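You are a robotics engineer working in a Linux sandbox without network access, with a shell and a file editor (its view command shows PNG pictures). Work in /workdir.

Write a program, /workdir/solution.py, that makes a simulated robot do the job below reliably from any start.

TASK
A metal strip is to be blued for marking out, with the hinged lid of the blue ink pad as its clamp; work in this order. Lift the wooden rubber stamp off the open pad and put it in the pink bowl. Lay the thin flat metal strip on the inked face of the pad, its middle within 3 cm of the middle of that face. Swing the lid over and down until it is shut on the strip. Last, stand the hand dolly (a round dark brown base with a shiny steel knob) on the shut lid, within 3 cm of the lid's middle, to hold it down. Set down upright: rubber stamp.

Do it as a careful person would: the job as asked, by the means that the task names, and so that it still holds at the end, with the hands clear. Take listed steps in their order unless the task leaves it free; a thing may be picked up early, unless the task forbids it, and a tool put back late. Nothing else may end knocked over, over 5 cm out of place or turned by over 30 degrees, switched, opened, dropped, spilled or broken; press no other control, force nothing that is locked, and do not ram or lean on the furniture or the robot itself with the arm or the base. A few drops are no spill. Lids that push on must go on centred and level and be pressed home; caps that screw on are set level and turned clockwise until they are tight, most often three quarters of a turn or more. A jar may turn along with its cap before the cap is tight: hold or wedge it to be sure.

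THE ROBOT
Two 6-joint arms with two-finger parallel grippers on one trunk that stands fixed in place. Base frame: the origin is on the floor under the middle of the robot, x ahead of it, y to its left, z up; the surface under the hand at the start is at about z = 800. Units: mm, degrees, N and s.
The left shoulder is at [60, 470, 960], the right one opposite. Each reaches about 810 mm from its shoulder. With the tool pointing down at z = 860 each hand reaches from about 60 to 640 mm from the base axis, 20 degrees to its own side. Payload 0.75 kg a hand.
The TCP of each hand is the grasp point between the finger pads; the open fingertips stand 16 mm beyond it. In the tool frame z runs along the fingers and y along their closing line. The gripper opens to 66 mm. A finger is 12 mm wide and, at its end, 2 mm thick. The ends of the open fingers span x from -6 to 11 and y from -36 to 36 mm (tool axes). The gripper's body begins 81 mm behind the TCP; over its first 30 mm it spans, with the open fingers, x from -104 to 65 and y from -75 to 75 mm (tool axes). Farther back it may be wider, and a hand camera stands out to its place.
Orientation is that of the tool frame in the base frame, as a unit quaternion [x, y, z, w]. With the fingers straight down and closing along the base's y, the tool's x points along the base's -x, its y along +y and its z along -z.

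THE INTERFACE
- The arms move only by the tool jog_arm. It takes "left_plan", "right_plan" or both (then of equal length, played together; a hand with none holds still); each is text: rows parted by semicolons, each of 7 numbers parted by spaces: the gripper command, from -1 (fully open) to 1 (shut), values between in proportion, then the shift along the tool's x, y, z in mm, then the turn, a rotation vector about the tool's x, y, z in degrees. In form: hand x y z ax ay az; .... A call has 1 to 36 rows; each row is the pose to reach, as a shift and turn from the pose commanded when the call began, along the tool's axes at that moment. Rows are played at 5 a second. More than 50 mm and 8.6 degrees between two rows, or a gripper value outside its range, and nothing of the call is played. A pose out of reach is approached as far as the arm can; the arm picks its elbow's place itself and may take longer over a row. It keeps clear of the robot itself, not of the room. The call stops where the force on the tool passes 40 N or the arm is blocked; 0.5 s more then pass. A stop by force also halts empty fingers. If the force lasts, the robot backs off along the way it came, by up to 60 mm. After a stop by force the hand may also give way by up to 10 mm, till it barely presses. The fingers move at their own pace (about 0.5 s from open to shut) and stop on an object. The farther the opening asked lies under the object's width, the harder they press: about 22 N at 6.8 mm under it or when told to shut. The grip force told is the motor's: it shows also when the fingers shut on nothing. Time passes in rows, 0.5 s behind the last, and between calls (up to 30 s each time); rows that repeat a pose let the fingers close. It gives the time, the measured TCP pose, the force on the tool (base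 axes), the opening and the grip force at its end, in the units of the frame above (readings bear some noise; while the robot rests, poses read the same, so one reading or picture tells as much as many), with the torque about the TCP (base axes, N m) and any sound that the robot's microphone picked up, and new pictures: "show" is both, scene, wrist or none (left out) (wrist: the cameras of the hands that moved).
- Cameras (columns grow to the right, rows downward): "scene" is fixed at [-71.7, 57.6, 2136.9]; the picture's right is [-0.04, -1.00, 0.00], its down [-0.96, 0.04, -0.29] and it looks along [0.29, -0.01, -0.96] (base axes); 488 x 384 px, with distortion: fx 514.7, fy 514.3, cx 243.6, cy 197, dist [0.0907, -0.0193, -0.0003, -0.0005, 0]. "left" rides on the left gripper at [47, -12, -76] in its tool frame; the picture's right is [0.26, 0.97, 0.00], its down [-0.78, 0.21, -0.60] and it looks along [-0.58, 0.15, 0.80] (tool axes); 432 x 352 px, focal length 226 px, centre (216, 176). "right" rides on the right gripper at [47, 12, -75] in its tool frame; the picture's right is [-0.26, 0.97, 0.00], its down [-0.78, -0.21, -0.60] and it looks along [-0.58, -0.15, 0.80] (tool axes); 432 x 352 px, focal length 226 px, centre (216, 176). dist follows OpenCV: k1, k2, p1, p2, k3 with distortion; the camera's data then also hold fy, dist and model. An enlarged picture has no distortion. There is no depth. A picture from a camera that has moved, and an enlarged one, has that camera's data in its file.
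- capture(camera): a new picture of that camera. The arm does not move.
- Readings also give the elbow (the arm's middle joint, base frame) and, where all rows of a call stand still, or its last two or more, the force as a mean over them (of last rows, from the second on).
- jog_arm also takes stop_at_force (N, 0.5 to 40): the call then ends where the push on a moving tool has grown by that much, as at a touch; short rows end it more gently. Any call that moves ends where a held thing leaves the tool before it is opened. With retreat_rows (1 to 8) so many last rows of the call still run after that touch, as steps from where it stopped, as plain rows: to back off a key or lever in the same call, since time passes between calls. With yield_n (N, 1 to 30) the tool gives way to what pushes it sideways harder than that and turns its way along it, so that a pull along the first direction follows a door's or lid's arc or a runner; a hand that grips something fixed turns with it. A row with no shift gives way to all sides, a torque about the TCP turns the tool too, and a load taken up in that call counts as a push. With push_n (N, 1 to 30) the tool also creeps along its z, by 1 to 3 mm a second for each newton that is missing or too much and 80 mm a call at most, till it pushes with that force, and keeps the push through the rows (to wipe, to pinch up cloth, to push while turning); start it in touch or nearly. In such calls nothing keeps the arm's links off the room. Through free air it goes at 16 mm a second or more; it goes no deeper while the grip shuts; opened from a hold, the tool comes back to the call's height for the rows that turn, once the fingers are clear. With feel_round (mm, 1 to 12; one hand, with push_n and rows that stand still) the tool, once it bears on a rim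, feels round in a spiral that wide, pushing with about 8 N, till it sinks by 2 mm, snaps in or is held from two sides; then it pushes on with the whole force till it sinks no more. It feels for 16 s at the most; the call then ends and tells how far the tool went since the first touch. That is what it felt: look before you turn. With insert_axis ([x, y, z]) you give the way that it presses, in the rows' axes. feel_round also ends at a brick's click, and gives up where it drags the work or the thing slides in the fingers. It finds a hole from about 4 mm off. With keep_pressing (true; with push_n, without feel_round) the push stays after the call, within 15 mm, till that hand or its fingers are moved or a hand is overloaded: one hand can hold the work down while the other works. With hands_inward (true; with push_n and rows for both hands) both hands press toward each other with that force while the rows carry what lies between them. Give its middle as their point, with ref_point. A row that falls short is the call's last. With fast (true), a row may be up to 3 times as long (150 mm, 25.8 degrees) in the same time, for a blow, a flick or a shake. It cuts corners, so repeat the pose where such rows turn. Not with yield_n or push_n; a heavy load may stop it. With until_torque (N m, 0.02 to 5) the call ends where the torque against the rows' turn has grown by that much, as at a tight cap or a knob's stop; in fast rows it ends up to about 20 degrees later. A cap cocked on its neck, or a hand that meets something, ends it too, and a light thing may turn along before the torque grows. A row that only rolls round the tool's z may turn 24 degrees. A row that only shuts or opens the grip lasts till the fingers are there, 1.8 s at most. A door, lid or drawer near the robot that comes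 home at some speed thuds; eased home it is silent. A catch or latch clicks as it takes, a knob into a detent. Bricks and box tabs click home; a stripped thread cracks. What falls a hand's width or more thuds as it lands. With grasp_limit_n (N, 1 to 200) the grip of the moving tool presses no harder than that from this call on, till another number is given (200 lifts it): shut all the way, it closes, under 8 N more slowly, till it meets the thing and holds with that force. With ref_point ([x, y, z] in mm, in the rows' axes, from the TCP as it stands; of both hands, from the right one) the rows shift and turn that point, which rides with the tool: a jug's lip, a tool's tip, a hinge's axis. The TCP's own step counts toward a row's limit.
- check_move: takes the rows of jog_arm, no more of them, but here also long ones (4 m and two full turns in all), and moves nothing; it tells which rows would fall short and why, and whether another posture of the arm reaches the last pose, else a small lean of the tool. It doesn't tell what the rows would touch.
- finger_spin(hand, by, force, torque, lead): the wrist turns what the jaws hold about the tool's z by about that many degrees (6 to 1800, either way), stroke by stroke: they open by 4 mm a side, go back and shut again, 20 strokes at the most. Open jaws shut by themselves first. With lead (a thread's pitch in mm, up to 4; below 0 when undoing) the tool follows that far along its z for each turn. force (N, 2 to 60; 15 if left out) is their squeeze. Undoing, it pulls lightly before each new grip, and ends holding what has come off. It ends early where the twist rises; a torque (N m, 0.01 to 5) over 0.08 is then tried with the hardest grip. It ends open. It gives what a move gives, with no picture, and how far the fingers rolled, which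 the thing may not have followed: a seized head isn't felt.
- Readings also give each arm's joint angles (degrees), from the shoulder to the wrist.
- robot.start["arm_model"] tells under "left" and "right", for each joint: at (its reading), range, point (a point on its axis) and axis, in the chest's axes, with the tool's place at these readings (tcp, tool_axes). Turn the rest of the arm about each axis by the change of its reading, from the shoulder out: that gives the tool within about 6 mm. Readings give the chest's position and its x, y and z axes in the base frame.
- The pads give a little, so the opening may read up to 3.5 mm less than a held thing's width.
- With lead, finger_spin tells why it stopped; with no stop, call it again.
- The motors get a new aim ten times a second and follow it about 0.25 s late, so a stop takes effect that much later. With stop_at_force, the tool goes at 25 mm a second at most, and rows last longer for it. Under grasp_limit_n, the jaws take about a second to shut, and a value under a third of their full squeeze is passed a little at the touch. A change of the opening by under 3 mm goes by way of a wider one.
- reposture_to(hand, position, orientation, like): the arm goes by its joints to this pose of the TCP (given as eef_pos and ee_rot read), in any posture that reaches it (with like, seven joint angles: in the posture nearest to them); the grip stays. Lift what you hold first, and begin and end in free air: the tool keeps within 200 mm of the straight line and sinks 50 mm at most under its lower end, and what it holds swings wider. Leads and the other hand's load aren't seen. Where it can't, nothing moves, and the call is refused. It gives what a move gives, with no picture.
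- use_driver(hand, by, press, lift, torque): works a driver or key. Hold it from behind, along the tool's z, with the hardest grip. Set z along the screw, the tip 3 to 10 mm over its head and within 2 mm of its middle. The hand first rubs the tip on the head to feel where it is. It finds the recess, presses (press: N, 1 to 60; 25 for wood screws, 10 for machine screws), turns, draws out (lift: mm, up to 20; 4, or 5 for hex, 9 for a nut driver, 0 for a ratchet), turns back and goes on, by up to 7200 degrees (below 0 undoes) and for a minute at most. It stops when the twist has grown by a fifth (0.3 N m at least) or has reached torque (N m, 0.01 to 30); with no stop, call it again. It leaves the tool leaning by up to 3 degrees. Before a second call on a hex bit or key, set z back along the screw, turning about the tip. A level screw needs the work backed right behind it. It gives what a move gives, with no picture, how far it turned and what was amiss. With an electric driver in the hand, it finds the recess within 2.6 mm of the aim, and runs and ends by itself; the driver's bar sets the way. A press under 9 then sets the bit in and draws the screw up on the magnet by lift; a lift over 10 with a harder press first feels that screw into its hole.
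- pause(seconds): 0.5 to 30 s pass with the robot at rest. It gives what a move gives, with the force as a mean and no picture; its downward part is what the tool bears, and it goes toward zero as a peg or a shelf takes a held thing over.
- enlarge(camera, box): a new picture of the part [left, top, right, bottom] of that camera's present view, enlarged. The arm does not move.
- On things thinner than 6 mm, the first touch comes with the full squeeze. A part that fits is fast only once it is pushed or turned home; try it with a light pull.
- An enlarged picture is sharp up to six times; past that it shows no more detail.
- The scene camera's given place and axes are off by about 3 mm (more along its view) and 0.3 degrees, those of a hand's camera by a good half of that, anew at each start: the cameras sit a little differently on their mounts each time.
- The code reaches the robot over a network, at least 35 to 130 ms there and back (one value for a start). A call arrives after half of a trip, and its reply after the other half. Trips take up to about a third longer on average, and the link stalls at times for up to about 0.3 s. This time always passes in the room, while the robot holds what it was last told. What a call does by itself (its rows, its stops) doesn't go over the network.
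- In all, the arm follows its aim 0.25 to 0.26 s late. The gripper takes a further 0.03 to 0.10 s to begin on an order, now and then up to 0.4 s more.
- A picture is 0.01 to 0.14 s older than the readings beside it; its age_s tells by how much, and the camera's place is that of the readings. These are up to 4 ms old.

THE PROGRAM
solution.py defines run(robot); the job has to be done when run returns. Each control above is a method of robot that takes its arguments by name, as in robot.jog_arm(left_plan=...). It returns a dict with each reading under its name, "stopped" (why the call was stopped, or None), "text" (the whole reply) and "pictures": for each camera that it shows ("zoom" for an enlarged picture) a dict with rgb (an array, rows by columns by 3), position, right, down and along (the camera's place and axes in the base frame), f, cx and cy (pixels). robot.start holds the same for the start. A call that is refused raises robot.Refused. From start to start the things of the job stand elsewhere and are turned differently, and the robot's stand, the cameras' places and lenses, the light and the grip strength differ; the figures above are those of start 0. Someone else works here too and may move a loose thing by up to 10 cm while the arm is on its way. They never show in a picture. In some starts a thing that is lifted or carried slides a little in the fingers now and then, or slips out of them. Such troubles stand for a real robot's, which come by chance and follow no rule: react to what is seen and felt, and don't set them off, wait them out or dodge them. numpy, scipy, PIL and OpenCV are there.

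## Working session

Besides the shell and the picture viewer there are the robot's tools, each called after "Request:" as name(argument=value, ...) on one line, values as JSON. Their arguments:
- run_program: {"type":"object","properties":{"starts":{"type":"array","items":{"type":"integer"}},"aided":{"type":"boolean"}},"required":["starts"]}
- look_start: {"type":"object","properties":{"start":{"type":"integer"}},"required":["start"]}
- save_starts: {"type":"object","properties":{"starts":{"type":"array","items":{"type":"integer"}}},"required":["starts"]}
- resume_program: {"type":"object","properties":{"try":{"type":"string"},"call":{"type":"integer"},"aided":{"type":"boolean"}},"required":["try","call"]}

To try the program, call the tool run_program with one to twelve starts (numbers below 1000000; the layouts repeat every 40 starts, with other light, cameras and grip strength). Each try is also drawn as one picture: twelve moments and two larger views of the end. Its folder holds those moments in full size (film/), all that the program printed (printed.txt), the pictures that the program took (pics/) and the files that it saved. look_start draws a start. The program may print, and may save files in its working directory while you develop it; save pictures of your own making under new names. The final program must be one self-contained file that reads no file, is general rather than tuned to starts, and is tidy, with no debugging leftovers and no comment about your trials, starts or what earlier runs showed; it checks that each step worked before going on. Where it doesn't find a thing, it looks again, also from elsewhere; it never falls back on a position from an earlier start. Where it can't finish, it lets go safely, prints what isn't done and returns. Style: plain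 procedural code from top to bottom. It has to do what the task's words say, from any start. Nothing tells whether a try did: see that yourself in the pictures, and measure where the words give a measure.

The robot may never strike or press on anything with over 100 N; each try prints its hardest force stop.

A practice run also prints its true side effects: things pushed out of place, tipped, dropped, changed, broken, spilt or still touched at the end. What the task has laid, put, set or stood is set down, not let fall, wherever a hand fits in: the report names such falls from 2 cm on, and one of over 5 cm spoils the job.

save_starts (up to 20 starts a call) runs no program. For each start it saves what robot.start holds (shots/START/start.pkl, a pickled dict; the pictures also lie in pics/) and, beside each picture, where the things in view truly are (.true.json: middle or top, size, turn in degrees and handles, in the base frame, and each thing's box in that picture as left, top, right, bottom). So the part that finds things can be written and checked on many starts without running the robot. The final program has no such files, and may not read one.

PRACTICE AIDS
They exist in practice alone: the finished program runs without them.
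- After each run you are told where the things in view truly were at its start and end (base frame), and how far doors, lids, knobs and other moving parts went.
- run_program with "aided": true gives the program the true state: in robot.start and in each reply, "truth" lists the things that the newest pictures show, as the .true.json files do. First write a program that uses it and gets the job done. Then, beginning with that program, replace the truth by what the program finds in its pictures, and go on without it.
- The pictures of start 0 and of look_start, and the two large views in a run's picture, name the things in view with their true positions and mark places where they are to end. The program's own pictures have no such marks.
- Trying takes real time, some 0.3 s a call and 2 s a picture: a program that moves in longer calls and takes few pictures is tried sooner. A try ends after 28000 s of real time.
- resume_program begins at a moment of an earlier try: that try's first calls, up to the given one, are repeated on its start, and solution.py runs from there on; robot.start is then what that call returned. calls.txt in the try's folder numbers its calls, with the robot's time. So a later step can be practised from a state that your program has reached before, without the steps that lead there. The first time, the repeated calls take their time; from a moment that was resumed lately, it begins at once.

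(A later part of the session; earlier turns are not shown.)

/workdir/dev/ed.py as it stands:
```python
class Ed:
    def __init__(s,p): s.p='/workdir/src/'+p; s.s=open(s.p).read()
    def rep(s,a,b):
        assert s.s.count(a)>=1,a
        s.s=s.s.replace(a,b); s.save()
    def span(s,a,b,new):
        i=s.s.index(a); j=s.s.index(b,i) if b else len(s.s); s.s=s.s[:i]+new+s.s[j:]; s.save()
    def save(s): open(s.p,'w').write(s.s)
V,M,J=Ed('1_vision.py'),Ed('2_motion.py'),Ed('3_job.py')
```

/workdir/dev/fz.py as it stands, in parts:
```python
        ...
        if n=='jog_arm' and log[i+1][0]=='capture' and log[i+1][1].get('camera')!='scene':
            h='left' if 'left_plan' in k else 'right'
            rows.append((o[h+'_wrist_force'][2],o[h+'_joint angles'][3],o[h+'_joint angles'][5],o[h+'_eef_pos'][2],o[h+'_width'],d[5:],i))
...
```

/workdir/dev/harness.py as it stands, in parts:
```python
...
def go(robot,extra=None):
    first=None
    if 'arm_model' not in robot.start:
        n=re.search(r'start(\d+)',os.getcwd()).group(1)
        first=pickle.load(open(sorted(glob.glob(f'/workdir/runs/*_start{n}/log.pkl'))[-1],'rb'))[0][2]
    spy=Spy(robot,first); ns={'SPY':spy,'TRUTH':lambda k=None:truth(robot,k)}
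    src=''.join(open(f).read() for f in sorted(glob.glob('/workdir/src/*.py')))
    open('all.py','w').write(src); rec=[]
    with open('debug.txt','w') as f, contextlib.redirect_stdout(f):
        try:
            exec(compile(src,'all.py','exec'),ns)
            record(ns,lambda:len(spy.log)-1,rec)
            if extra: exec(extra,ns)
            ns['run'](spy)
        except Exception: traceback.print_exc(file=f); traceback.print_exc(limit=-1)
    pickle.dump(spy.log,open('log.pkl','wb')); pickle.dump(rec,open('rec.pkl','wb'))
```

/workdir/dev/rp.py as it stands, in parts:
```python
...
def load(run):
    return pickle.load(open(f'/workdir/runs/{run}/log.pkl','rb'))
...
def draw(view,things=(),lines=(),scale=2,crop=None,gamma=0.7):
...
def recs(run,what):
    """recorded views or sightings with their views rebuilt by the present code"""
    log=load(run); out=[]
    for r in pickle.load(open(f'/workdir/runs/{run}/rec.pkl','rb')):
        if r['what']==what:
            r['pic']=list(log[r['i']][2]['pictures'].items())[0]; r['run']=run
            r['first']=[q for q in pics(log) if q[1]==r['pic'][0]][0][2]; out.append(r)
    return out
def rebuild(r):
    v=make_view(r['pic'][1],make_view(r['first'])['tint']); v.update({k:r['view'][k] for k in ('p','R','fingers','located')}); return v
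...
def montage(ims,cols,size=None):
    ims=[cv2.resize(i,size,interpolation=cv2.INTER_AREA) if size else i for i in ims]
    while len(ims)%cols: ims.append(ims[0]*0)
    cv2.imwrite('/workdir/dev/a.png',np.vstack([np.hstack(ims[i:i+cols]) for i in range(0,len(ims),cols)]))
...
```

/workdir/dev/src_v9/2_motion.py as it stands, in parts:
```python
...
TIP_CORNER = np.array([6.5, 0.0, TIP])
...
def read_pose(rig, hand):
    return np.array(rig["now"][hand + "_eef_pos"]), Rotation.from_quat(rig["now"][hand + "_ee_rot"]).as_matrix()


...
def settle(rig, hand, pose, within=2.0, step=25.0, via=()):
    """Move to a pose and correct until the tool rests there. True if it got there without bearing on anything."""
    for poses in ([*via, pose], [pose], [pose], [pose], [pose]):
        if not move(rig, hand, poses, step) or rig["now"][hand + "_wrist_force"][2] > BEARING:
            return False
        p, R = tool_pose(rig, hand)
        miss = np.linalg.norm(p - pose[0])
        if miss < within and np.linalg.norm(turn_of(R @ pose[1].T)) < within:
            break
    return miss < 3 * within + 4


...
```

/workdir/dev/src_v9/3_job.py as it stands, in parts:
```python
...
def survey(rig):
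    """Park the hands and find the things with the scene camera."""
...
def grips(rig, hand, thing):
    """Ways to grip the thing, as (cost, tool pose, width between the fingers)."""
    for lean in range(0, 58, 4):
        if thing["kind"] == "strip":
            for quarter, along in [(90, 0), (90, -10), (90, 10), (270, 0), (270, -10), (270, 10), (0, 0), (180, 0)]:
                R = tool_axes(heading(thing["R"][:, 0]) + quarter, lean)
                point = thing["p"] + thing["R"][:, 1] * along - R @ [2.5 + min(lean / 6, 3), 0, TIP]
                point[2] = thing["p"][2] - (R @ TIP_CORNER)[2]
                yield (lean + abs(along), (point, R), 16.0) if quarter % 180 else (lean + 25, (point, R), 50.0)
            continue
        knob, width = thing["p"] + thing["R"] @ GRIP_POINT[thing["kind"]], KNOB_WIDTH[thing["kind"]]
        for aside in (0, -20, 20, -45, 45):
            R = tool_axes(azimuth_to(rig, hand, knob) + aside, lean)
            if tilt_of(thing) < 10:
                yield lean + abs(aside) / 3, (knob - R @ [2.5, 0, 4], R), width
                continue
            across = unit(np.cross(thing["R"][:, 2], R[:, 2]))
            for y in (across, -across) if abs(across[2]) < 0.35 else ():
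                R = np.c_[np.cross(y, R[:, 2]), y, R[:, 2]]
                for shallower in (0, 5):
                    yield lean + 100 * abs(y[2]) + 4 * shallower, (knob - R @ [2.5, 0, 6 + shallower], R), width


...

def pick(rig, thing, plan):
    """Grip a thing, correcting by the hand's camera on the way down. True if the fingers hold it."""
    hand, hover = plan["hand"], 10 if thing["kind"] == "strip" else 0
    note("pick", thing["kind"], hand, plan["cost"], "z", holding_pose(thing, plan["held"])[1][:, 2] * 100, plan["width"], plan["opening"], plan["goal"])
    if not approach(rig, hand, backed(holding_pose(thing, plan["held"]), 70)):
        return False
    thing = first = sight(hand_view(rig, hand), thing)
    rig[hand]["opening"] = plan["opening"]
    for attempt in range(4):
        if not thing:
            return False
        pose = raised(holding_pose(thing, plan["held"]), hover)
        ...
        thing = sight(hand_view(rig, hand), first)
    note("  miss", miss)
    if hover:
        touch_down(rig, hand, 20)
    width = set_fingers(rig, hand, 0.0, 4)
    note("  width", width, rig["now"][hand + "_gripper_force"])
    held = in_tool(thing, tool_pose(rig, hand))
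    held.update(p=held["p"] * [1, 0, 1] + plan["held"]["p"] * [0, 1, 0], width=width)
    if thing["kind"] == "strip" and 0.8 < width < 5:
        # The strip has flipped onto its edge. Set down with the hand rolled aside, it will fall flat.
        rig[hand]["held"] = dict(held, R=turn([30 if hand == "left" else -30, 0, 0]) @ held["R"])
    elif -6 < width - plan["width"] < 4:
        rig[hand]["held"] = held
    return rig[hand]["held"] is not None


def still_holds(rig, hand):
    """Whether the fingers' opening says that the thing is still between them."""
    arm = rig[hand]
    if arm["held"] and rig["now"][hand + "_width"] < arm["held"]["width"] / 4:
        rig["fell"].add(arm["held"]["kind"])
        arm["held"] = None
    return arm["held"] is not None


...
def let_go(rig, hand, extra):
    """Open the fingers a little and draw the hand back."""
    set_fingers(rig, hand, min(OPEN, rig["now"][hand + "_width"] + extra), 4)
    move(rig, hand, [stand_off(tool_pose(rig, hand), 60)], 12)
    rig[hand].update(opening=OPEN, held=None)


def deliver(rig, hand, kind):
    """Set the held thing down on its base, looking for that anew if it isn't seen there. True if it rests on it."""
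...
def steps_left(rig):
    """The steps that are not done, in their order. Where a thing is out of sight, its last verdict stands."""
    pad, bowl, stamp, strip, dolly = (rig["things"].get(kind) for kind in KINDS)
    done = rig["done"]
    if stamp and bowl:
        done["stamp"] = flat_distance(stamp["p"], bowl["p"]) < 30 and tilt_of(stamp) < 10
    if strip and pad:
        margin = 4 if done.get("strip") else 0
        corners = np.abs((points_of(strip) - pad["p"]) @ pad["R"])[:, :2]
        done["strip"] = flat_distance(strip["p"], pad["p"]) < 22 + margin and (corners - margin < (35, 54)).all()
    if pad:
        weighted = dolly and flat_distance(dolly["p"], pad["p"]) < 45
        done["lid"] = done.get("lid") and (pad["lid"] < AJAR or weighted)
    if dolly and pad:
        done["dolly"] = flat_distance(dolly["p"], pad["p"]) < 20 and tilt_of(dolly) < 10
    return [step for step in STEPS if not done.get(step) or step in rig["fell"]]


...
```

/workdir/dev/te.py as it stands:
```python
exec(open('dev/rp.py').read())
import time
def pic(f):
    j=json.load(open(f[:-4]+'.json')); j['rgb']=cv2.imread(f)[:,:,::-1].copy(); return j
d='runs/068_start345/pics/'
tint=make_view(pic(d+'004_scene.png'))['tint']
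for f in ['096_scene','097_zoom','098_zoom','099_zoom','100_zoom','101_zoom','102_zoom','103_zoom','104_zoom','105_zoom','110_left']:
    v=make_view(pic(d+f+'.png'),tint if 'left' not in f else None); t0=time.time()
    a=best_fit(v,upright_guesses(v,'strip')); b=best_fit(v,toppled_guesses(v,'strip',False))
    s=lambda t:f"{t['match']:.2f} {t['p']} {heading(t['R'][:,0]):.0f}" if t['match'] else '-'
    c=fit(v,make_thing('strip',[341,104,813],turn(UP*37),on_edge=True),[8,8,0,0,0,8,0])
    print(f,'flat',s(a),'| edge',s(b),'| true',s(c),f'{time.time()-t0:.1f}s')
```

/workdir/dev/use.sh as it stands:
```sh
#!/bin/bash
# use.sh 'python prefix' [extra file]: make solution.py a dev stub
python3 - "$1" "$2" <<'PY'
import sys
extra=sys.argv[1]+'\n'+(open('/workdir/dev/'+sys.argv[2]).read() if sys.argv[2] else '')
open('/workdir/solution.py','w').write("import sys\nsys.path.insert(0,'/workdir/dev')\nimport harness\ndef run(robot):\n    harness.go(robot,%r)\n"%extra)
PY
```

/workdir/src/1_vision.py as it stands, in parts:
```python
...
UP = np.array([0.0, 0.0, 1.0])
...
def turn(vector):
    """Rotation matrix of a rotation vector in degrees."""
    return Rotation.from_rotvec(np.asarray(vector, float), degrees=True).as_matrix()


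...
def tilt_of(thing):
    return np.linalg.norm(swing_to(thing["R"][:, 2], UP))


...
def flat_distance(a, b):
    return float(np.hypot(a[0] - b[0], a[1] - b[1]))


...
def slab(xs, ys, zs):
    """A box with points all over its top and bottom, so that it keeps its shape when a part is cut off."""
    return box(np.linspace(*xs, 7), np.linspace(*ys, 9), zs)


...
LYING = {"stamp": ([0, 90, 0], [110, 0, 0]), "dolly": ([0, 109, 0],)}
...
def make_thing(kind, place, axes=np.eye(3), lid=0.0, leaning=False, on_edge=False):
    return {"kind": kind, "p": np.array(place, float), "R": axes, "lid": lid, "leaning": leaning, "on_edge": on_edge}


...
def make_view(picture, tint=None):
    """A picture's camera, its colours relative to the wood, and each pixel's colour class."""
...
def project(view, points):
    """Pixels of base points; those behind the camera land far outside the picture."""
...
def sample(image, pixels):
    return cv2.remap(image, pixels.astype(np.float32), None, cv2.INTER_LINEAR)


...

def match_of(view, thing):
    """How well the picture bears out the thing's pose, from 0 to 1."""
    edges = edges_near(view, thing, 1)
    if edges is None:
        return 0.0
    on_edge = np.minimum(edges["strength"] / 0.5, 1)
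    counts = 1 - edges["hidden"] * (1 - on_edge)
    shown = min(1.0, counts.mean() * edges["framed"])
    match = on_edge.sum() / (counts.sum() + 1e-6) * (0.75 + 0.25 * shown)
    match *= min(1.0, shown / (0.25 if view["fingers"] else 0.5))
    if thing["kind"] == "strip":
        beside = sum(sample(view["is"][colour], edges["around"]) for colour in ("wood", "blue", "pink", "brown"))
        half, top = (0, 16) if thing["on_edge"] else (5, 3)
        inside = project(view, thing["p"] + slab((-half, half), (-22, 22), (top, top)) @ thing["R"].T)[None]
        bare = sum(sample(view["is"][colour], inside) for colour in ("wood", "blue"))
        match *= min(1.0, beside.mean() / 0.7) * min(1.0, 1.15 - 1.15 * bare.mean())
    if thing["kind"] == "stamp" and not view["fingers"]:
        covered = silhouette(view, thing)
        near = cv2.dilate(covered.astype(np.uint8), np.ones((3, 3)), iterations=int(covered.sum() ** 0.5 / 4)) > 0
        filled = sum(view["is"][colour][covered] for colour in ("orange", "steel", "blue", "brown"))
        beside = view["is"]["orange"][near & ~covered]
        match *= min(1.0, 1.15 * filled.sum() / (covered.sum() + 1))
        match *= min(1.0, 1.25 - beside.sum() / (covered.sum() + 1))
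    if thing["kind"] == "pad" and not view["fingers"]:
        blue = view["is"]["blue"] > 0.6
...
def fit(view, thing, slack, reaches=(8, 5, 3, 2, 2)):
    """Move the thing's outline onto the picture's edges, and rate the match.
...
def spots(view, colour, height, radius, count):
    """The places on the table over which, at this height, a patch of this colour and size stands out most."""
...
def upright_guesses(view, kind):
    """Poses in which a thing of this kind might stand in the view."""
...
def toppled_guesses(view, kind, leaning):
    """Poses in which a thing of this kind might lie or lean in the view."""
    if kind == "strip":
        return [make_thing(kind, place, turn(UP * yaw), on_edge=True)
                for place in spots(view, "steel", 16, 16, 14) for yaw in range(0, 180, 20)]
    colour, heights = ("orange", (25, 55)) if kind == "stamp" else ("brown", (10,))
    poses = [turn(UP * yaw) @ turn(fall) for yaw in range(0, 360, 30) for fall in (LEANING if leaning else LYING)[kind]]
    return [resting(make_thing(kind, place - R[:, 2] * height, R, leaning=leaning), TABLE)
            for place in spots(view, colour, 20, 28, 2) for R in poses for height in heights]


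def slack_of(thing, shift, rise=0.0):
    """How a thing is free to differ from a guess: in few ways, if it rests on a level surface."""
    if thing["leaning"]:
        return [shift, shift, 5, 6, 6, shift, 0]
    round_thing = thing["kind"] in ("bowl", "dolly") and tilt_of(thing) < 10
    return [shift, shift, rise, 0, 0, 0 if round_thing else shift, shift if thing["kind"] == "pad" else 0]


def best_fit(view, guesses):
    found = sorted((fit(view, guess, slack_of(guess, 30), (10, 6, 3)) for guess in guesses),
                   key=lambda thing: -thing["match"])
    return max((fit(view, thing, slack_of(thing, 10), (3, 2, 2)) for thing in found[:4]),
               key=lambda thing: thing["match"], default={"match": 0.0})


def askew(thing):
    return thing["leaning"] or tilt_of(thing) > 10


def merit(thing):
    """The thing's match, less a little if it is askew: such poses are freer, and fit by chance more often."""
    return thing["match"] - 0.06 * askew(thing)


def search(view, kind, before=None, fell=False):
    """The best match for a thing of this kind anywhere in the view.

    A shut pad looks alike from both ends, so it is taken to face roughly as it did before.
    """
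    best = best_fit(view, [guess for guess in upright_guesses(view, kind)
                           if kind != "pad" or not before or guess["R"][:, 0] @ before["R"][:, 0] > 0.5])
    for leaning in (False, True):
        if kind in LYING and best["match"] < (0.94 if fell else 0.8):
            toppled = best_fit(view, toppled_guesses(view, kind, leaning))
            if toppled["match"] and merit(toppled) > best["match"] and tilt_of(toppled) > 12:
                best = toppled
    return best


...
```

```bash
cd /workdir && python - <<'E'
exec(open('dev/ed.py').read())
V.span('''        beside = sum(sample(view["is"][colour], edges["around"])''','''    if thing["kind"] == "stamp" and not view["fingers"]:''','''        around = [sample(view["is"][colour], edges["around"]).mean() for colour in ("wood", "blue", "pink", "brown")]
        # A thin bright line is a strip only if the same surface lies all around it; else it is a rim.
        beside, half, top = (max(around) ** 3, 0, 16) if thing["on_edge"] else (sum(around), 5, 3)
        inside = project(view, thing["p"] + slab((-half, half), (-22, 22), (top, top)) @ thing["R"].T)[None]
        bare = sum(sample(view["is"][colour], inside) for colour in ("wood", "blue"))
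        match *= min(1.0, beside / 0.7) * min(1.0, 1.15 - 1.15 * bare.mean())
''')
E
python dev/te.py
cat > dev/te2.py <<'E'
exec(open('dev/rp.py').read())
from multiprocessing import Pool
def pic(f):
    j=json.load(open(f[:-4]+'.json')); j['rgb']=cv2.imread(f)[:,:,::-1].copy(); return j
def one(d):
    fs=[f for f in sorted(glob.glob(d+'/pics/*.png')) if ('scene' in f or 'zoom' in f) and '/000' not in f]
    out=[]; tint=None; n=0
    for f in fs:
        if 'scene' in f: n+=1
        if n>4: break
        v=make_view(pic(f),tint)
        if tint is None: tint=v['tint']
        if n in (1,4) and 'zoom' in f: continue
        a=best_fit(v,upright_guesses(v,'strip')); b=best_fit(v,toppled_guesses(v,'strip',False))
        out.append((f,a['match'],b['match'],a.get('p'),b.get('p')))
    return out
ds=sorted(sum((glob.glob(f'runs/{a}_*') for a in sys.argv[1:]),[])); ds=[d for d in ds if '068_start345' not in d]
with Pool(2) as p: rows=sum(p.map(one,ds),[])
for kind in ('scene','zoom'):
    r=[x for x in rows if kind in x[0]]
    print(kind,len(r),'edge match percentiles',np.percentile([x[2] for x in r],(50,90,99,100)).round(2).tolist())
    for x in sorted([x for x in r if x[2]-0.06>x[1] and x[1]<0.8 and x[2]>0.55],key=lambda x:-x[2])[:14]: print('  ',x[0][5:],'flat %.2f edge %.2f'%x[1:3],x[3],x[4])
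E
nproc; time python dev/te2.py 060 061 068
```

```text
096_scene flat 0.78 [513.4   5.9 800. ] 92 | edge 0.17 [ 538.8 -333.3  800. ] -1 | true 0.66 [338.9 104.3 813. ] 37 0.7s
097_zoom flat 0.64 [457.  -18.3 800. ] 135 | edge 1.00 [338.  102.5 800. ] 37 | true 1.00 [339.7 105.1 813. ] 37 0.6s
098_zoom flat 0.59 [455.9 -19.7 800. ] 136 | edge 0.99 [338.5 101.9 800. ] 37 | true 0.98 [340.  104.8 813. ] 37 0.5s
099_zoom flat 0.55 [481.9  -1.4 800. ] 117 | edge 1.00 [338.  102.3 800. ] 37 | true 1.00 [339.7 104.9 813. ] 37 0.6s
100_zoom flat 0.57 [455.5 -19.8 800. ] 136 | edge 1.00 [337.9 102.6 800. ] 37 | true 1.00 [339.7 105.1 813. ] 37 0.6s
101_zoom flat 0.39 [229.5 364.3 800. ] -1 | edge 1.00 [338.2 102.4 800. ] 37 | true 1.00 [339.8 105.2 813. ] 37 0.5s
102_zoom flat 0.37 [ 225.4 -295.9  800. ] -0 | edge 0.11 [ 233.1 -472.4  800. ] 179 | true - 0.4s
103_zoom flat 0.62 [456.1 -19.3 800. ] 136 | edge 1.00 [338.  102.5 800. ] 37 | true 1.00 [339.8 105.1 813. ] 37 0.4s
104_zoom flat 0.62 [492.4   2.3 800. ] 105 | edge 1.00 [338.1 102.5 800. ] 37 | true 1.00 [339.9 105.1 813. ] 37 0.5s
105_zoom flat 0.52 [499.8   4.4 800. ] 105 | edge 0.82 [ 538.7 -371.2  800. ] 179 | true 0.23 [340.  104.9 813. ] 36 0.5s
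110_left flat 0.83 [500.7  31.7 800. ] 1 | edge 0.14 [486.   38.5 800. ] 13 | true 1.00 [345.3  97.  813. ] 37 0.5s
2
scene 140 edge match percentiles [0.2, 0.55, 0.77, 0.8]
zoom 250 edge match percentiles [0.14, 0.26, 0.92, 0.95]
   060_start306/pics/038_zoom.png flat 0.34 edge 0.91 [651.5 165.  800. ] [606.5 -56.3 800. ]
   060_start306/pics/039_zoom.png flat 0.37 edge 0.76 [ 638.3 -471.5  800. ] [606.5 -59.2 800. ]
real	1m46.928s
user	3m6.265s
sys	0m0.586s
```

```bash
cd /workdir && python - <<'E'
exec(open('dev/rp.py').read())
def pic(f):
    j=json.load(open(f[:-4]+'.json')); j['rgb']=cv2.imread(f)[:,:,::-1].copy(); return j
ims=[]
for f in ['runs/068_start345/pics/097_zoom.png','runs/068_start345/pics/105_zoom.png','runs/060_start306/pics/038_zoom.png']:
    v=make_view(pic(f)); b=best_fit(v,toppled_guesses(v,'strip',False))
    ims.append(draw(v,[b],scale=3,crop=(b['p']+UP*16,420,330)))
montage(ims,3)
E
```

```text
(no output)
```

View /workdir/dev/a.png

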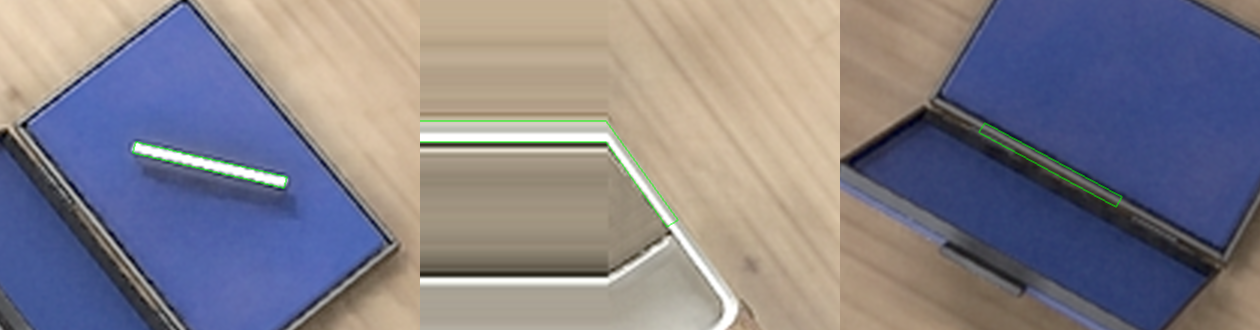

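```bash
cd /workdir && python - <<'E'
exec(open('dev/ed.py').read())
V.span('''        around = [sample(view["is"][colour], edges["around"]).mean()''','''    if thing["kind"] == "stamp" and not view["fingers"]:''','''        match *= strip_likeness(view, thing, edges["around"])
''')
V.rep('''def match_of(view, thing):''','''def strip_likeness(view, strip, around):
    """How far the strip's outline is filled with metal and has a known surface around it, from 0 to 1.

    A thin bright line is a strip on edge only if one surface lies beside it and beyond its ends; else it is a rim.
    """
    half, top = (0, 16) if strip["on_edge"] else (5, 3)
    inside, *beyond = (project(view, strip["p"] + slab((-half, half), along, (top, top)) @ strip["R"].T)[None]
                       for along in ((-22, 22), (-33, -29), (29, 33)))
    shares = np.array([[sample(view["is"][colour], pixels).mean() for pixels in (inside, around, *beyond)]
                       for colour in ("wood", "blue", "pink", "brown")])
    beside = shares[:, 1:].min(1).max() ** 3 if strip["on_edge"] else shares[:, 1].sum()
    return min(1.0, beside / 0.7) * min(1.0, 1.15 - 1.15 * shares[:2, 0].sum())


def match_of(view, thing):''')
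V.rep('''    return thing["leaning"] or tilt_of(thing) > 10
''','''    return thing["leaning"] or thing["on_edge"] or tilt_of(thing) > 10
''')
V.rep('''    for leaning in (False, True):
        if kind in LYING and best["match"] < (0.94 if fell else 0.8):
            toppled = best_fit(view, toppled_guesses(view, kind, leaning))
            if toppled["match"] and merit(toppled) > best["match"] and tilt_of(toppled) > 12:
                best = toppled
''','''    for leaning in (False, True) if kind in LYING else (False,) if kind == "strip" else ():
        if best["match"] < (0.94 if fell else 0.8):
            toppled = best_fit(view, toppled_guesses(view, kind, leaning))
            if toppled["match"] and merit(toppled) > best["match"] and (toppled["on_edge"] or tilt_of(toppled) > 12):
                best = toppled
''')
E
python dev/te.py; time python dev/te2.py 060 061 068
```

```text
096_scene flat 0.78 [513.4   5.9 800. ] 92 | edge 0.12 [428.6 -65.4 800. ] -3 | true 0.66 [338.9 104.3 813. ] 37 0.7s
097_zoom flat 0.64 [457.  -18.3 800. ] 135 | edge 1.00 [338.  102.5 800. ] 37 | true 1.00 [339.7 105.1 813. ] 37 0.6s
098_zoom flat 0.59 [455.9 -19.7 800. ] 136 | edge 0.10 [429.  -61.1 800. ] -6 | true - 0.6s
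099_zoom flat 0.55 [481.9  -1.4 800. ] 117 | edge 1.00 [338.  102.3 800. ] 37 | true 1.00 [339.7 104.9 813. ] 37 0.6s
100_zoom flat 0.57 [455.5 -19.8 800. ] 136 | edge 1.00 [337.9 102.6 800. ] 37 | true 1.00 [339.7 105.1 813. ] 37 0.6s
101_zoom flat 0.39 [229.5 364.3 800. ] -1 | edge 1.00 [338.2 102.4 800. ] 37 | true 1.00 [339.8 105.2 813. ] 37 0.5s
102_zoom flat 0.37 [ 225.4 -295.9  800. ] -0 | edge 0.09 [318.4 -93.2 800. ] 124 | true - 0.5s
103_zoom flat 0.62 [456.1 -19.3 800. ] 136 | edge 0.11 [428.4 -71.8 800. ] 1 | true 0.00 [339.8 105.1 813. ] 37 0.4s
104_zoom flat 0.62 [492.4   2.3 800. ] 105 | edge 1.00 [338.1 102.5 800. ] 37 | true 1.00 [339.9 105.1 813. ] 37 0.5s
105_zoom flat 0.52 [499.8   4.4 800. ] 105 | edge 0.10 [428.8 -61.5 800. ] -6 | true - 0.6s
110_left flat 0.83 [500.7  31.7 800. ] 1 | edge 0.08 [762.7 -32.8 800. ] 141 | true 1.00 [345.3  97.  813. ] 37 0.6s
scene 140 edge match percentiles [0.2, 0.55, 0.77, 0.8]
zoom 250 edge match percentiles [0.08, 0.12, 0.2, 0.2]
real	1m52.322s
user	3m17.423s
sys	0m0.482s
```

```bash
cd /workdir && python - <<'E'
exec(open('dev/ed.py').read())
V.rep('''    """Poses in which a thing of this kind might lie or lean in the view."""
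    if kind == "strip":
        return [make_thing(kind, place, turn(UP * yaw), on_edge=True)
                for place in spots(view, "steel", 16, 16, 14) for yaw in range(0, 180, 20)]
''','''    """Poses in which a thing of this kind might stand on edge, lie or lean in the view."""
    if kind == "strip" and not leaning:
        return [make_thing(kind, place, turn(UP * yaw), on_edge=True)
                for place in spots(view, "steel", 16, 16, 14) for yaw in range(0, 180, 20)]
    if kind not in LYING:
        return []
''')
V.rep('''    for leaning in (False, True) if kind in LYING else (False,) if kind == "strip" else ():
''','''    for leaning in (False, True):
''')
J.rep('''                yield (lean + abs(along), (point, R), 16.0) if quarter % 180 else (lean + 25, (point, R), 50.0)
''','''                if quarter % 180:
                    yield lean + abs(along), (point, R), 16.0
                elif not thing["on_edge"]:
                    yield lean + 25, (point, R), 50.0
''')
J.rep('''def pick(rig, thing, plan):''','''def edgewise(held, width):
    """Whether this opening of the fingers tells that a strip stands on its edge between them."""
    return held["kind"] == "strip" and 0.8 < width < 5


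def rolled(held, hand, width):
    """A strip on its edge, taken to lie so that the hand leans aside to set it down; it then falls flat."""
    return dict(held, R=turn([30 if hand == "left" else -30, 0, 0]) @ held["R"], width=width, on_edge=False)


def pick(rig, thing, plan):''')
J.rep('''    if thing["kind"] == "strip" and 0.8 < width < 5:
        # The strip has flipped onto its edge. Set down with the hand rolled aside, it will fall flat.
        rig[hand]["held"] = dict(held, R=turn([30 if hand == "left" else -30, 0, 0]) @ held["R"])
    elif -6 < width - plan["width"] < 4:
        rig[hand]["held"] = held
''','''    if edgewise(held, width):
        rig[hand]["held"] = rolled(held, hand, width)
    elif -6 < width - plan["width"] < 4:
        rig[hand]["held"] = dict(held, on_edge=False)
''')
J.rep('''    arm = rig[hand]
    if arm["held"] and rig["now"][hand + "_width"] < arm["held"]["width"] / 4:
        rig["fell"].add(arm["held"]["kind"])
''','''    arm, held, width = rig[hand], rig[hand]["held"], rig["now"][hand + "_width"]
    if held and edgewise(held, width) and not edgewise(held, held["width"]):
        arm["held"] = rolled(held, hand, width)
    elif held and width < held["width"] / 4:
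        rig["fell"].add(held["kind"])
''')
J.rep('''        done["strip"] = flat_distance(strip["p"], pad["p"]) < 22 + margin and (corners - margin < (35, 54)).all()
''','''        on_face = flat_distance(strip["p"], pad["p"]) < 22 + margin and (corners - margin < (35, 54)).all()
        done["strip"] = on_face and not strip["on_edge"]
''')
s=open('dev/harness.py').read()
s=s.replace("""        first=pickle.load(open(sorted(glob.glob(f'/workdir/runs/*_start{n}/log.pkl'))[-1],'rb'))[0][2]
""","""        if os.path.exists(f'/workdir/shots/{n}/start.pkl'): first=pickle.load(open(f'/workdir/shots/{n}/start.pkl','rb'))
        else: first=pickle.load(open(sorted(glob.glob(f'/workdir/runs/*_start{n}/log.pkl'))[-1],'rb'))[0][2]
        first={k:v for k,v in first.items() if k!='truth'}
""")
open('dev/harness.py','w').write(s)
E
python dev/build.py dev/cand.py && dev/use.sh "" ""
```

```text
undefined set()
1539 lines
```

Request:
save_starts(starts=[345])

```text
shots/345: start.pkl, pics/000_scene.true.json, pics/000_right.true.json, pics/000_left.true.json
```

Request:
resume_program(try="068_start345", call=79)

```text
start 345: the program ran to its end; ended at 242 s after 105 calls; force stops 0; side effects: none; picture: runs/070_start345/film.png
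truly, at the start (base frame, mm): rubber stamp middle [337.0, 100.0, 851.0], turned -90.0 degrees; pink bowl top [516.0, -59.0, 804.0], turned 17.0 degrees; aluminium offcut middle [309.0, 302.0, 801.0], turned -90.0 degrees; ink pad middle [347.0, 100.0, 806.0], turned -90.0 degrees; ink pad lid middle [408.0, 100.0, 841.0], turned to 120.6 degrees (shut 0.0, open 170.0); hand dolly middle [312.0, -77.0, 831.0], turned -52.0 degrees; pink bowl middle [516.0, -59.0, 828.0], turned 17.0 degrees; wood chip middle [497.0, 270.0, 802.0], turned -90.0 degrees
truly, at the end (base frame, mm): rubber stamp middle [515.0, -56.0, 842.0], turned -109.0 degrees; pink bowl top [516.0, -59.0, 804.0], turned 17.0 degrees; ink pad middle [332.0, 83.0, 806.0], turned -90.0 degrees; ink pad lid middle [332.0, 83.0, 817.0], turned to 0.7 degrees (shut 0.0, open 170.0); hand dolly middle [333.0, 83.0, 850.0], turned -42.0 degrees; wood chip middle [497.0, 270.0, 802.0], turned -90.0 degrees
truly, parts that move: ink pad lid turns from 0 (shut) to 170 (open) degrees: 120.6 at the start, 0.3 to 123.8 on the way, 0.7 at the end
```

```bash
cd /workdir && cp dev/final_v6.py solution.py; d=$(ls -d runs/*start345 | tail -1); echo $d; head -40 $d/debug.txt
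```

```text
runs/070_start345
  scene pad [342.7 105.4 800. ] -0.4 120.7 0.99
  scene bowl [511.1 -54.  800. ] 0.0 0.0 1.0
  scene stamp [509.7 -52.6 804. ] -19.6 0.0 0.99
  scene strip [296.  -83.2 800. ] 57.2 0.0 0.43
  scene dolly [305.9 -71.6 800. ] 0.0 0.0 0.94
STEP strip 1 clock 104.6
  around strip [339.7 105.2 813. ] 1.0
pick strip left 0.0 z [   0.   -0. -100.] 16.0 42.0 [342.7 105.4 813. ]
  locate left 224 [-5.4  9.8  1.8] [-5.4  9.8  1.8] [-0.1  0.2 -0.4]
  locate left 171 [-0.  -0.  -0.1] [-5.3  9.7  1.8] [-0.1  0.2 -0.3]
  sight strip [-0.3  0.1  0.6] [-0.  -0.  -0.2] 1.0
  locate left 43 [-0.   0.4  0. ] [-5.1 10.   1.8] [-0.1  0.2 -0.2]
  sight strip [-0.3  0.2  0.2] [-0.  -0.   0.2] 1.0
  miss [ 0.6  0.9 -0.1]
  width 1.8 33.1
  locate left 38 [0.  0.1 0. ] [-5.1 10.1  1.8] [-0.1  0.2 -0.2]
  hold [-1.5 -4.5 16.7] [ 0.  -0.2 -0.6] 0.38 1.8
  locate left None [0. 0. 0.] [-4.6 10.9  1.4] [ 0.3  0.2 -0.1]
  hold [ 3.5 -3.8 17.8] [ 0.4 -0.3 -1.6] 0.3 1.8
  sight pad [-13.6 -11.6  -1. ] [-0.   0.   0.1] 0.86 120.7 123.2
  touch True [ 1.2 -5.8  3.7] tilt 1.1
  scene pad [327.9  88.8 800. ] -0.3 123.77 0.99
  scene bowl [511.1 -54.  800. ] 0.0 0.0 1.0
  scene stamp [509.7 -52.7 804. ] -19.6 0.0 0.99
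  scene strip [326.8  84.7 813. ] 35.9 0.0 1.0
  scene dolly [305.9 -71.6 800. ] 0.0 0.0 0.94
STEP lid 1 clock 145.7
lid [-79.   0.   8.] left 0.0 z [   0.   -0. -100.] x [  0.5 100.   -0. ] 90.0 
  locate left 307 [ 0.8 -0.9 -0. ] [-3.7  9.2  1.8] [-0.2  0.3 -0.4]
  locate left 330 [ 0.1 -0.1  0.2] [-3.5  9.2  2. ] [-0.2  0.3 -0.5]
  sight pad [-0.2  0.3 -0.3] [-0.   0.   0.2] 0.9 123.77 123.51
  locate left 163 [ 0.   0.2 -0. ] [-3.5  9.5  2. ] [-0.2  0.3 -0.3]
  sight pad [-0.2 -0.2 -0.8] [ 0.   0.  -0.2] 0.91 123.51 124.12
  end True False [1.5 0.4 0.2] 
  scene pad [327.4  88.6 800. ] -0.5 92.27 0.97
  scene bowl [511.1 -54.  800. ] 0.0 0.0 1.0
  scene stamp [509.7 -52.6 804. ] -19.6 0.0 0.99
  scene strip [326.5  84.8 813. ] 35.9 0.0 1.0
  scene dolly [305.9 -71.6 800. ] 0.0 0.0 0.94
STEP lid 2 clock 172.6
```

```bash
cd /workdir && python - <<'E'
exec(open('dev/rp.py').read())
log=load('070_start345'); ims=[]
for i,(n,k,o) in enumerate(log[:40]):
    if n=='jog_arm':
        h='left' if 'left_plan' in k else 'right'
        print(' ',i,h,len(k[h+'_plan'].split(';')),np.round(o[h+'_eef_pos']),Rotation.from_quat(o[h+'_ee_rot']).as_matrix()[:,2]*100,np.round(o[h+'_wrist_force']),round(o[h+'_width'],1),o['stopped'])
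    elif n=='capture' and k['camera']=='left':
        im=o['pictures']['left']['rgb'][:,:,::-1].copy(); cv2.putText(im,str(i),(5,20),0,0.6,(0,255,0),2); ims.append(im); print(' ',i,'picture')
montage(ims[1:5],4)
E
```

```text
  6 left 13 [343. 110. 945.] [   0.2    1.7 -100. ] [-10.  14.  -4.] 65.8 None
  7 picture
  8 left 4 [345.  92. 909.] [   0.4    0.3 -100. ] [ 3. -3.  6.] 65.8 None
  9 picture
  10 left 8 [345.  93. 838.] [  -0.5    0.3 -100. ] [ 2. -4.  5.] 41.8 None
  11 picture
  12 left 1 [345.  93. 835.] [  -0.7    0.4 -100. ] [ 0. -2.  6.] 41.8 None
  13 left 1 [346.  93. 832.] [  -0.5    0.3 -100. ] [ 3. -3.  6.] 41.8 None
  14 left 1 [345.  93. 829.] [  -0.5    0.3 -100. ] [ 2. -4.  6.] 41.8 None
  15 left 1 [345.  93. 829.] [  -0.5    0.3 -100. ] [-1.  1.  9.] 41.8 None
  16 left 1 [346.  93. 829.] [  -0.4    0.  -100. ] [ 3. -5. 14.] 41.8 None
  17 left 1 [346.  92. 829.] [  -0.2   -0.4 -100. ] [ 0. -1. 16.] 41.8 None
  18 left 1 [346.  92. 829.] [  -0.2   -0.4 -100. ] [ 3. -4.  8.] 41.6 None
  19 left 5 [347.  93. 829.] [  -0.1   -0.2 -100. ] [ 5. -5.  6.] 1.8 None
  20 left 4 [347.  94. 851.] [   0.2   -0.1 -100. ] [-1.  2. -9.] 1.8 None
  21 picture
  22 left 9 [335.  87. 862.] [ 47.4  14.2 -86.9] [  7. -16.  -4.] 1.8 None
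  23 picture
  24 left 7 [328.  77. 831.] [ 41.   29.1 -86.4] [ 2. -4.  5.] 1.8 None
  25 left 1 [329.  74. 834.] [ 40.7  28.9 -86.6] [-6. 17.  1.] 1.8 None
  26 left 1 [328.  72. 832.] [ 40.5  28.  -87. ] [-4. 12.  4.] 1.8 None
  27 left 1 [329.  71. 831.] [ 40.5  27.7 -87.2] [-2.  5.  5.] 1.8 None
  28 left 1 [329.  71. 830.] [ 40.7  27.3 -87.2] [-2.  4.  6.] 1.8 None
  29 left 1 [330.  70. 829.] [ 40.9  27.3 -87.1] [-7. 11.  9.] 1.8 None
  30 left 1 [330.  70. 829.] [ 41.4  26.9 -87. ] [-4.  8. 12.] 1.8 None
  31 left 1 [330.  70. 829.] [ 41.3  27.  -87. ] [-3.  5.  4.] 1.8 None
  32 left 5 [332.  69. 832.] [ 41.9  26.7 -86.8] [0. 1. 1.] 8.6 None
  33 left 5 [318.  65. 890.] [ 40.5  28.4 -86.9] [ 1.  2. -8.] 8.6 None
  34 left 16 [ 256.  460. 1037.] [   0.4   -0.8 -100. ] [ 1.  0. -9.] 66.0 None
  39 left 18 [402.  81. 952.] [   0.1    1.6 -100. ] [-15.  19.  -6.] 66.0 None
```

View /workdir/dev/a.png

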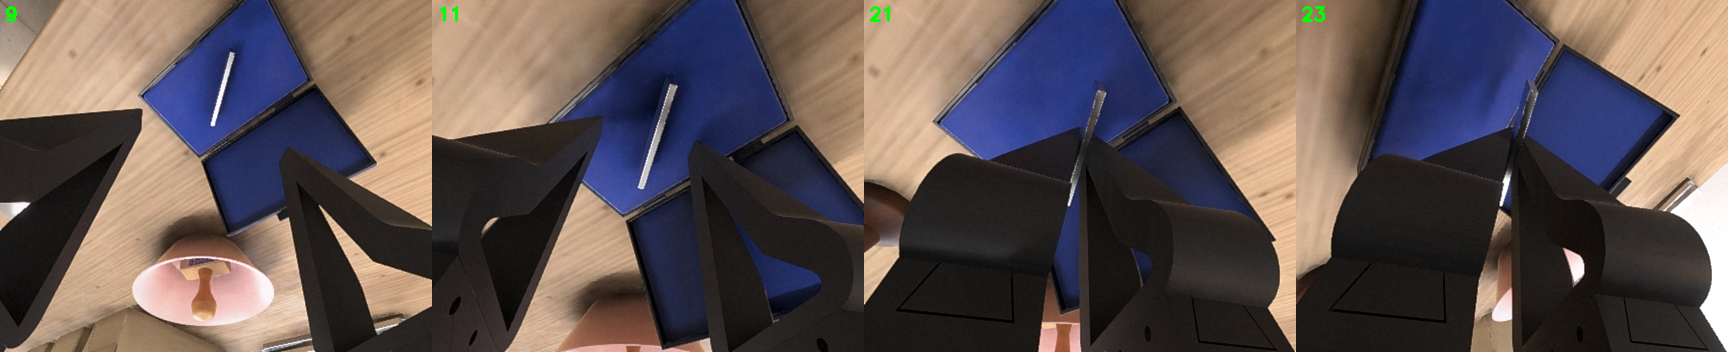

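```bash
cd /workdir && python - <<'E'
exec(open('dev/rp.py').read())
log=load('070_start345')
for r in recs('070_start345','view')[:6]:
    v=rebuild(r); pad=r['things']['pad']
    s=max((fit(v,pad,slack_of(pad,8,1.5),re) for re in ((8,5,3,2,2),(28,16,8,5,3,2))),key=lambda t:t['match'])
    print(r['i'],r['view']['located'],s['p']-pad['p'],round(s['lid'],1),round(s['match'],2),'tool',r['tool'][0])
n,k,o=log[22]; p0=np.array(log[20][2]['left_eef_pos']); R0=Rotation.from_quat(log[20][2]['left_ee_rot']).as_matrix()
for row in k['left_plan'].split(';'):
    a=np.array(row.split(),float); print(p0+R0@a[1:4],a[4:])
E
```

```text
7 True [ 0.2 -0.1 -1.2] 120.8 0.98 tool [337.6 119.5 946.9]
9 True [ 0.   0.1 -0.9] 122.4 0.95 tool [339.6 102.  911.2]
11 True [ 0.   0.2 -0.8] 119.9 0.93 tool [340.  102.6 839.9]
21 True [-13.8 -11.3  -1. ] 124.7 0.91 tool [342.  104.4 852.6]
23 False [-13.7 -11.5  -0.9] 122.9 0.88 tool [330.7  97.5 863.5]
40 True [-0.3  0.4 -0.8] 123.8 0.9 tool [398.1  90.5 954. ]
[347.1  94.3 850.8] [ 0. -0.  0.]
[343.1  96.2 846.1] [-4.1 -0.3  2.4]
[341.6  95.4 842.3] [-7.7 -0.9  4.8]
[340.1  94.6 842.3] [-11.3  -1.6   7.2]
[335.9  98.4 819.4] [-14.9   0.1   9.9]
[334.5  97.7 819.5] [-18.6  -0.6  12.3]
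[335.5  92.3 838.1] [-22.1  -3.6  14.3]
[333.7  93.6 856.2] [-25.9  -3.6  16.5]
[332.6  90.6 855.9] [-29.3  -4.9  19. ]
```

```bash
cd /workdir && python - <<'E'
exec(open('dev/ed.py').read())
J.rep('''                point[2] = thing["p"][2] - (R @ TIP_CORNER)[2]
''','''                point[2] = thing["p"][2] - (R @ TIP_CORNER)[2] + (5 if thing["on_edge"] else 0)
''')
J.rep('''    hand, hover = plan["hand"], 10 if thing["kind"] == "strip" else 0
''','''    hand, hover = plan["hand"], 10 if thing["kind"] == "strip" and not thing["on_edge"] else 0
''')
E
cat > dev/x_inhand.py <<'E'
_make=make_rig
def make_rig(robot):
    rig=_make(robot); arm=rig['left']; arm['opening']=0.0
    arm['held']=dict(make_thing('strip',[2.5,0,16],turn([180,0,0])@turn(UP*90)),width=15.0,match=1.0)
    print('width',rig['now']['left_width'],'holds',still_holds(rig,'left'),arm['held'] and arm['held']['width'])
    survey(rig); print('deliver',deliver(rig,'left','strip')); let_go(rig,'left',7)
    return rig
E
python dev/build.py dev/cand.py && dev/use.sh "" ""
```

```text
undefined set()
1539 lines
```

Request:
resume_program(try="068_start345", call=79)

```text
start 345: the program ran to its end; ended at 230 s after 91 calls; force stops 0; side effects: none; picture: runs/071_start345/film.png
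truly, at the start (base frame, mm): rubber stamp middle [337.0, 100.0, 851.0], turned -90.0 degrees; pink bowl top [516.0, -59.0, 804.0], turned 17.0 degrees; aluminium offcut middle [309.0, 302.0, 801.0], turned -90.0 degrees; ink pad middle [347.0, 100.0, 806.0], turned -90.0 degrees; ink pad lid middle [408.0, 100.0, 841.0], turned to 120.6 degrees (shut 0.0, open 170.0); hand dolly middle [312.0, -77.0, 831.0], turned -52.0 degrees; pink bowl middle [516.0, -59.0, 828.0], turned 17.0 degrees; wood chip middle [497.0, 270.0, 802.0], turned -90.0 degrees
truly, at the end (base frame, mm): rubber stamp middle [515.0, -56.0, 842.0], turned -109.0 degrees; pink bowl top [516.0, -59.0, 804.0], turned 17.0 degrees; ink pad middle [348.0, 98.0, 806.0], turned -90.0 degrees; ink pad lid middle [347.0, 98.0, 816.0], turned to 0.5 degrees (shut 0.0, open 170.0); hand dolly middle [349.0, 97.0, 850.0], turned -39.0 degrees; wood chip middle [497.0, 270.0, 802.0], turned -90.0 degrees
truly, parts that move: ink pad lid turns from 0 (shut) to 170 (open) degrees: 120.6 at the start, 0.4 to 120.9 on the way, 0.5 at the end
```

```bash
cd /workdir && d=$(ls -d runs/*start345 | tail -1); echo $d; grep -v locate $d/debug.txt | head -22; dev/use.sh "" x_inhand.py
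```

```text
runs/071_start345
  scene pad [342.7 105.4 800. ] -0.4 120.72 0.99
  scene bowl [511.1 -54.  800. ] -0.0 0.0 1.0
  scene stamp [509.7 -52.7 804. ] -19.6 0.0 0.99
  scene strip [296.1 -83.2 800. ] 56.1 0.0 0.43
  scene dolly [306.  -71.6 800. ] -0.0 0.0 0.94
STEP strip 1 clock 104.6
  around strip [339.6 105.2 813. ] 1.0
pick strip left 0.0 z [   0.   -0. -100.] 16.0 42.0 [342.7 105.4 813. ]
  sight strip [-0.4  0.2  0.6] [-0.  -0.  -0.2] 1.0
  sight strip [-0.3 -0.4 -0.2] [-0.  -0.   0.3] 1.0
  miss [-0.7  0.2 -1.4]
  width 1.8 33.0
  hold [-2.1 -4.8 19.5] [ 0.5 -0.4 -1. ] 0.42 1.8
  hold [-1.4 -5.  19.8] [ 0.2  0.  -0.5] 0.36 1.8
  sight pad [-0.3 -0.1 -0.8] [-0.  0. -0.] 0.89 120.72 122.67
  touch True [ 2.1 -1.5  3.5] tilt 0.7
  scene pad [344.2 104.1 800. ] -0.5 120.86 0.99
  scene bowl [511.1 -54.  800. ] 0.0 0.0 1.0
  scene stamp [509.7 -52.6 804. ] -19.6 0.0 0.99
  scene strip [332.1 101.1 813. ] 15.3 0.0 1.0
  scene dolly [305.9 -71.7 800. ] -0.0 0.0 0.94
STEP lid 1 clock 138.1
```

Request:
resume_program(try="068_start345", call=76)

```text
start 345: the program ran to its end; ended at 220 s after 87 calls; force stops 0; side effects: none; picture: runs/072_start345/film.png
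truly, at the start (base frame, mm): rubber stamp middle [337.0, 100.0, 851.0], turned -90.0 degrees; pink bowl top [516.0, -59.0, 804.0], turned 17.0 degrees; aluminium offcut middle [309.0, 302.0, 801.0], turned -90.0 degrees; ink pad middle [347.0, 100.0, 806.0], turned -90.0 degrees; ink pad lid middle [408.0, 100.0, 841.0], turned to 120.6 degrees (shut 0.0, open 170.0); hand dolly middle [312.0, -77.0, 831.0], turned -52.0 degrees; pink bowl middle [516.0, -59.0, 828.0], turned 17.0 degrees; wood chip middle [497.0, 270.0, 802.0], turned -90.0 degrees
truly, at the end (base frame, mm): rubber stamp middle [515.0, -56.0, 842.0], turned -109.0 degrees; pink bowl top [516.0, -59.0, 804.0], turned 17.0 degrees; ink pad middle [346.0, 100.0, 806.0], turned -90.0 degrees; ink pad lid middle [345.0, 100.0, 817.0], turned to 0.6 degrees (shut 0.0, open 170.0); hand dolly middle [347.0, 99.0, 850.0], turned -39.0 degrees; wood chip middle [497.0, 270.0, 802.0], turned -90.0 degrees
truly, parts that move: ink pad lid turns from 0 (shut) to 170 (open) degrees: 120.6 at the start, 0.2 to 125.4 on the way, 0.6 at the end
```

```bash
cd /workdir && cp dev/final_v6.py solution.py; d=$(ls -d runs/*start345 | tail -1); echo $d; grep -v locate $d/debug.txt | head -18
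```

```text
runs/072_start345
width 2.5 holds True 2.5
  scene pad [342.8 105.4 800. ] -0.4 120.69 0.99
  scene bowl [511.1 -54.  800. ] 0.0 0.0 1.0
  scene stamp [509.7 -52.6 804. ] -19.6 0.0 0.99
  scene dolly [306.  -71.6 800. ] -0.0 0.0 0.94
  hold [ 2.8  2.2 15.8] [0.7 0.  0.7] 0.09 2.5
  sight pad [-0.8 -0.7 -0.3] [-0.   0.  -0.2] 0.88 120.69 124.21
  touch True [0.7 1.  5.7] tilt 0.7
deliver True
  scene pad [342.3 105.6 800. ] -0.5 125.43 1.0
  scene bowl [511.1 -54.  800. ] 0.0 0.0 1.0
  scene stamp [509.7 -52.7 804. ] -19.6 0.0 0.99
  scene strip [336.8  95.  813. ] 17.1 0.0 1.0
  scene dolly [306.  -71.6 800. ] -0.0 0.0 0.94
STEP lid 1 clock 125.8
lid [-79.   0.   8.] left 0.0 z [   0.   -0. -100.] x [  0.8 100.   -0. ] 90.0 
  sight pad [-0.2  0.5 -0.5] [-0.   0.   0.2] 0.9 125.43 125.3
  sight pad [-0.2 -0.3 -0.7] [ 0.   0.  -0.1] 0.9 125.3 125.89
```

```bash
cd /workdir && dev/use.sh "" ""; cat runs/068_start343/calls.txt | sed 's/ s / /; s/jog_arm/j/; s/capture/C/; s/enlarge/E/' | tr '\n' ';'
```

```text
1 2.6 j;2 5.5 j;3 5.6 C;4 6.7 E;5 7.1 E;6 7.8 E;7 8.2 E;8 13.2 j;9 13.3 C;10 14.8 j;11 15.0 C;12 17.7 j;13 17.8 C;14 20.4 j;15 21.9 j;16 22.1 C;17 28.4 j;18 28.5 C;19 30.8 j;20 31.7 j;21 32.5 j;22 33.4 j;23 34.2 j;24 35.0 j;25 35.9 j;26 36.7 j;27 37.6 j;28 39.4 j;29 41.0 j;30 44.9 j;31 45.1 C;32 45.6 E;33 46.0 E;34 46.8 E;35 47.2 E;36 52.0 j;37 52.2 C;38 54.4 j;39 54.5 C;40 57.2 j;41 57.4 C;42 58.6 j;43 59.4 j;44 60.3 j;45 61.2 j;46 62.0 j;47 64.2 j;48 65.7 j;49 65.8 C;50 70.1 j;51 70.2 C;52 72.1 j;53 73.0 j;54 73.8 j;55 74.6 j;56 75.5 j;57 76.3 j;58 78.6 j;59 80.2 j;60 84.1 j;61 84.2 C;62 84.8 E;63 85.1 E;64 86.0 E;65 90.9 j;66 91.1 C;67 92.4 j;68 92.6 C;69 95.6 j;70 95.7 C;71 102.8 j;72 104.4 j;73 106.1 j;74 111.0 j;75 111.1 C;76 111.7 E;77 112.4 E;78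 113.1 E;79 117.3 j;80 117.5 C;81 119.2 j;82 119.3 C;83 123.9 j;84 128.4 j;85 128.6 C;86 130.1 j;87 130.2 C;88 132.4 j;89 134.9 j;90 135.9 j;91 136.7 j;92 136.8 C;93 138.6 j;94 139.4 j;95 140.4 j;96 141.3 j;97 142.3 j;98 148.6 j;99 149.5 j;100 150.3 j;101 151.1 j;102 152.0 j;103 153.6 j;104 155.1 j;105 155.2 C;106 159.7 j;107 159.8 C;108 160.4 E;109 161.0 E;110 161.7 E;111 165.5 j;112 165.6 C;113 167.6 j;114 167.8 C;115 170.9 j;116 171.8 j;117 171.9 C;118 174.7 j;119 176.7 j;120 176.8 C;121 182.1 j;122 182.2 C;123 184.2 j;124 185.4 j;125 186.6 j;126 187.4 j;127 188.4 j;128 189.2 j;129 190.1 j;130 190.9 j;131 191.8 j;132 193.8 j;133 195.5 j;134 199.7 j;135 199.8 C;136 200.4 E;137 201.0 E;
```

Request:
run_program(starts=[343])

```text
start 343: the program ran to its end; ended at 213 s after 145 calls; force stops 0; side effects: none; picture: runs/073_start343/film.png
truly, at the start (base frame, mm): rubber stamp middle [474.0, 50.0, 851.0], turned -90.0 degrees; pink bowl top [670.0, -169.0, 804.0], turned 107.0 degrees; aluminium offcut middle [555.0, 231.0, 801.0], turned -90.0 degrees; ink pad middle [484.0, 50.0, 806.0], turned -90.0 degrees; ink pad lid middle [545.0, 50.0, 841.0], turned to 120.6 degrees (shut 0.0, open 170.0); hand dolly middle [358.0, -161.0, 831.0], turned -118.0 degrees; pink bowl middle [670.0, -169.0, 828.0], turned 107.0 degrees; wood chip middle [634.0, 220.0, 802.0], turned -90.0 degrees
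truly, at the end (base frame, mm): rubber stamp middle [665.0, -168.0, 842.0], turned -117.0 degrees; pink bowl top [669.0, -170.0, 804.0], turned 107.0 degrees; ink pad middle [483.0, 49.0, 806.0], turned -90.0 degrees; ink pad lid middle [482.0, 49.0, 817.0], turned to 0.6 degrees (shut 0.0, open 170.0); hand dolly middle [481.0, 53.0, 850.0], turned -133.0 degrees
truly, parts that move: ink pad lid turns from 0 (shut) to 170 (open) degrees: 120.6 at the start, 0.3 to 121.3 on the way, 0.6 at the end
```

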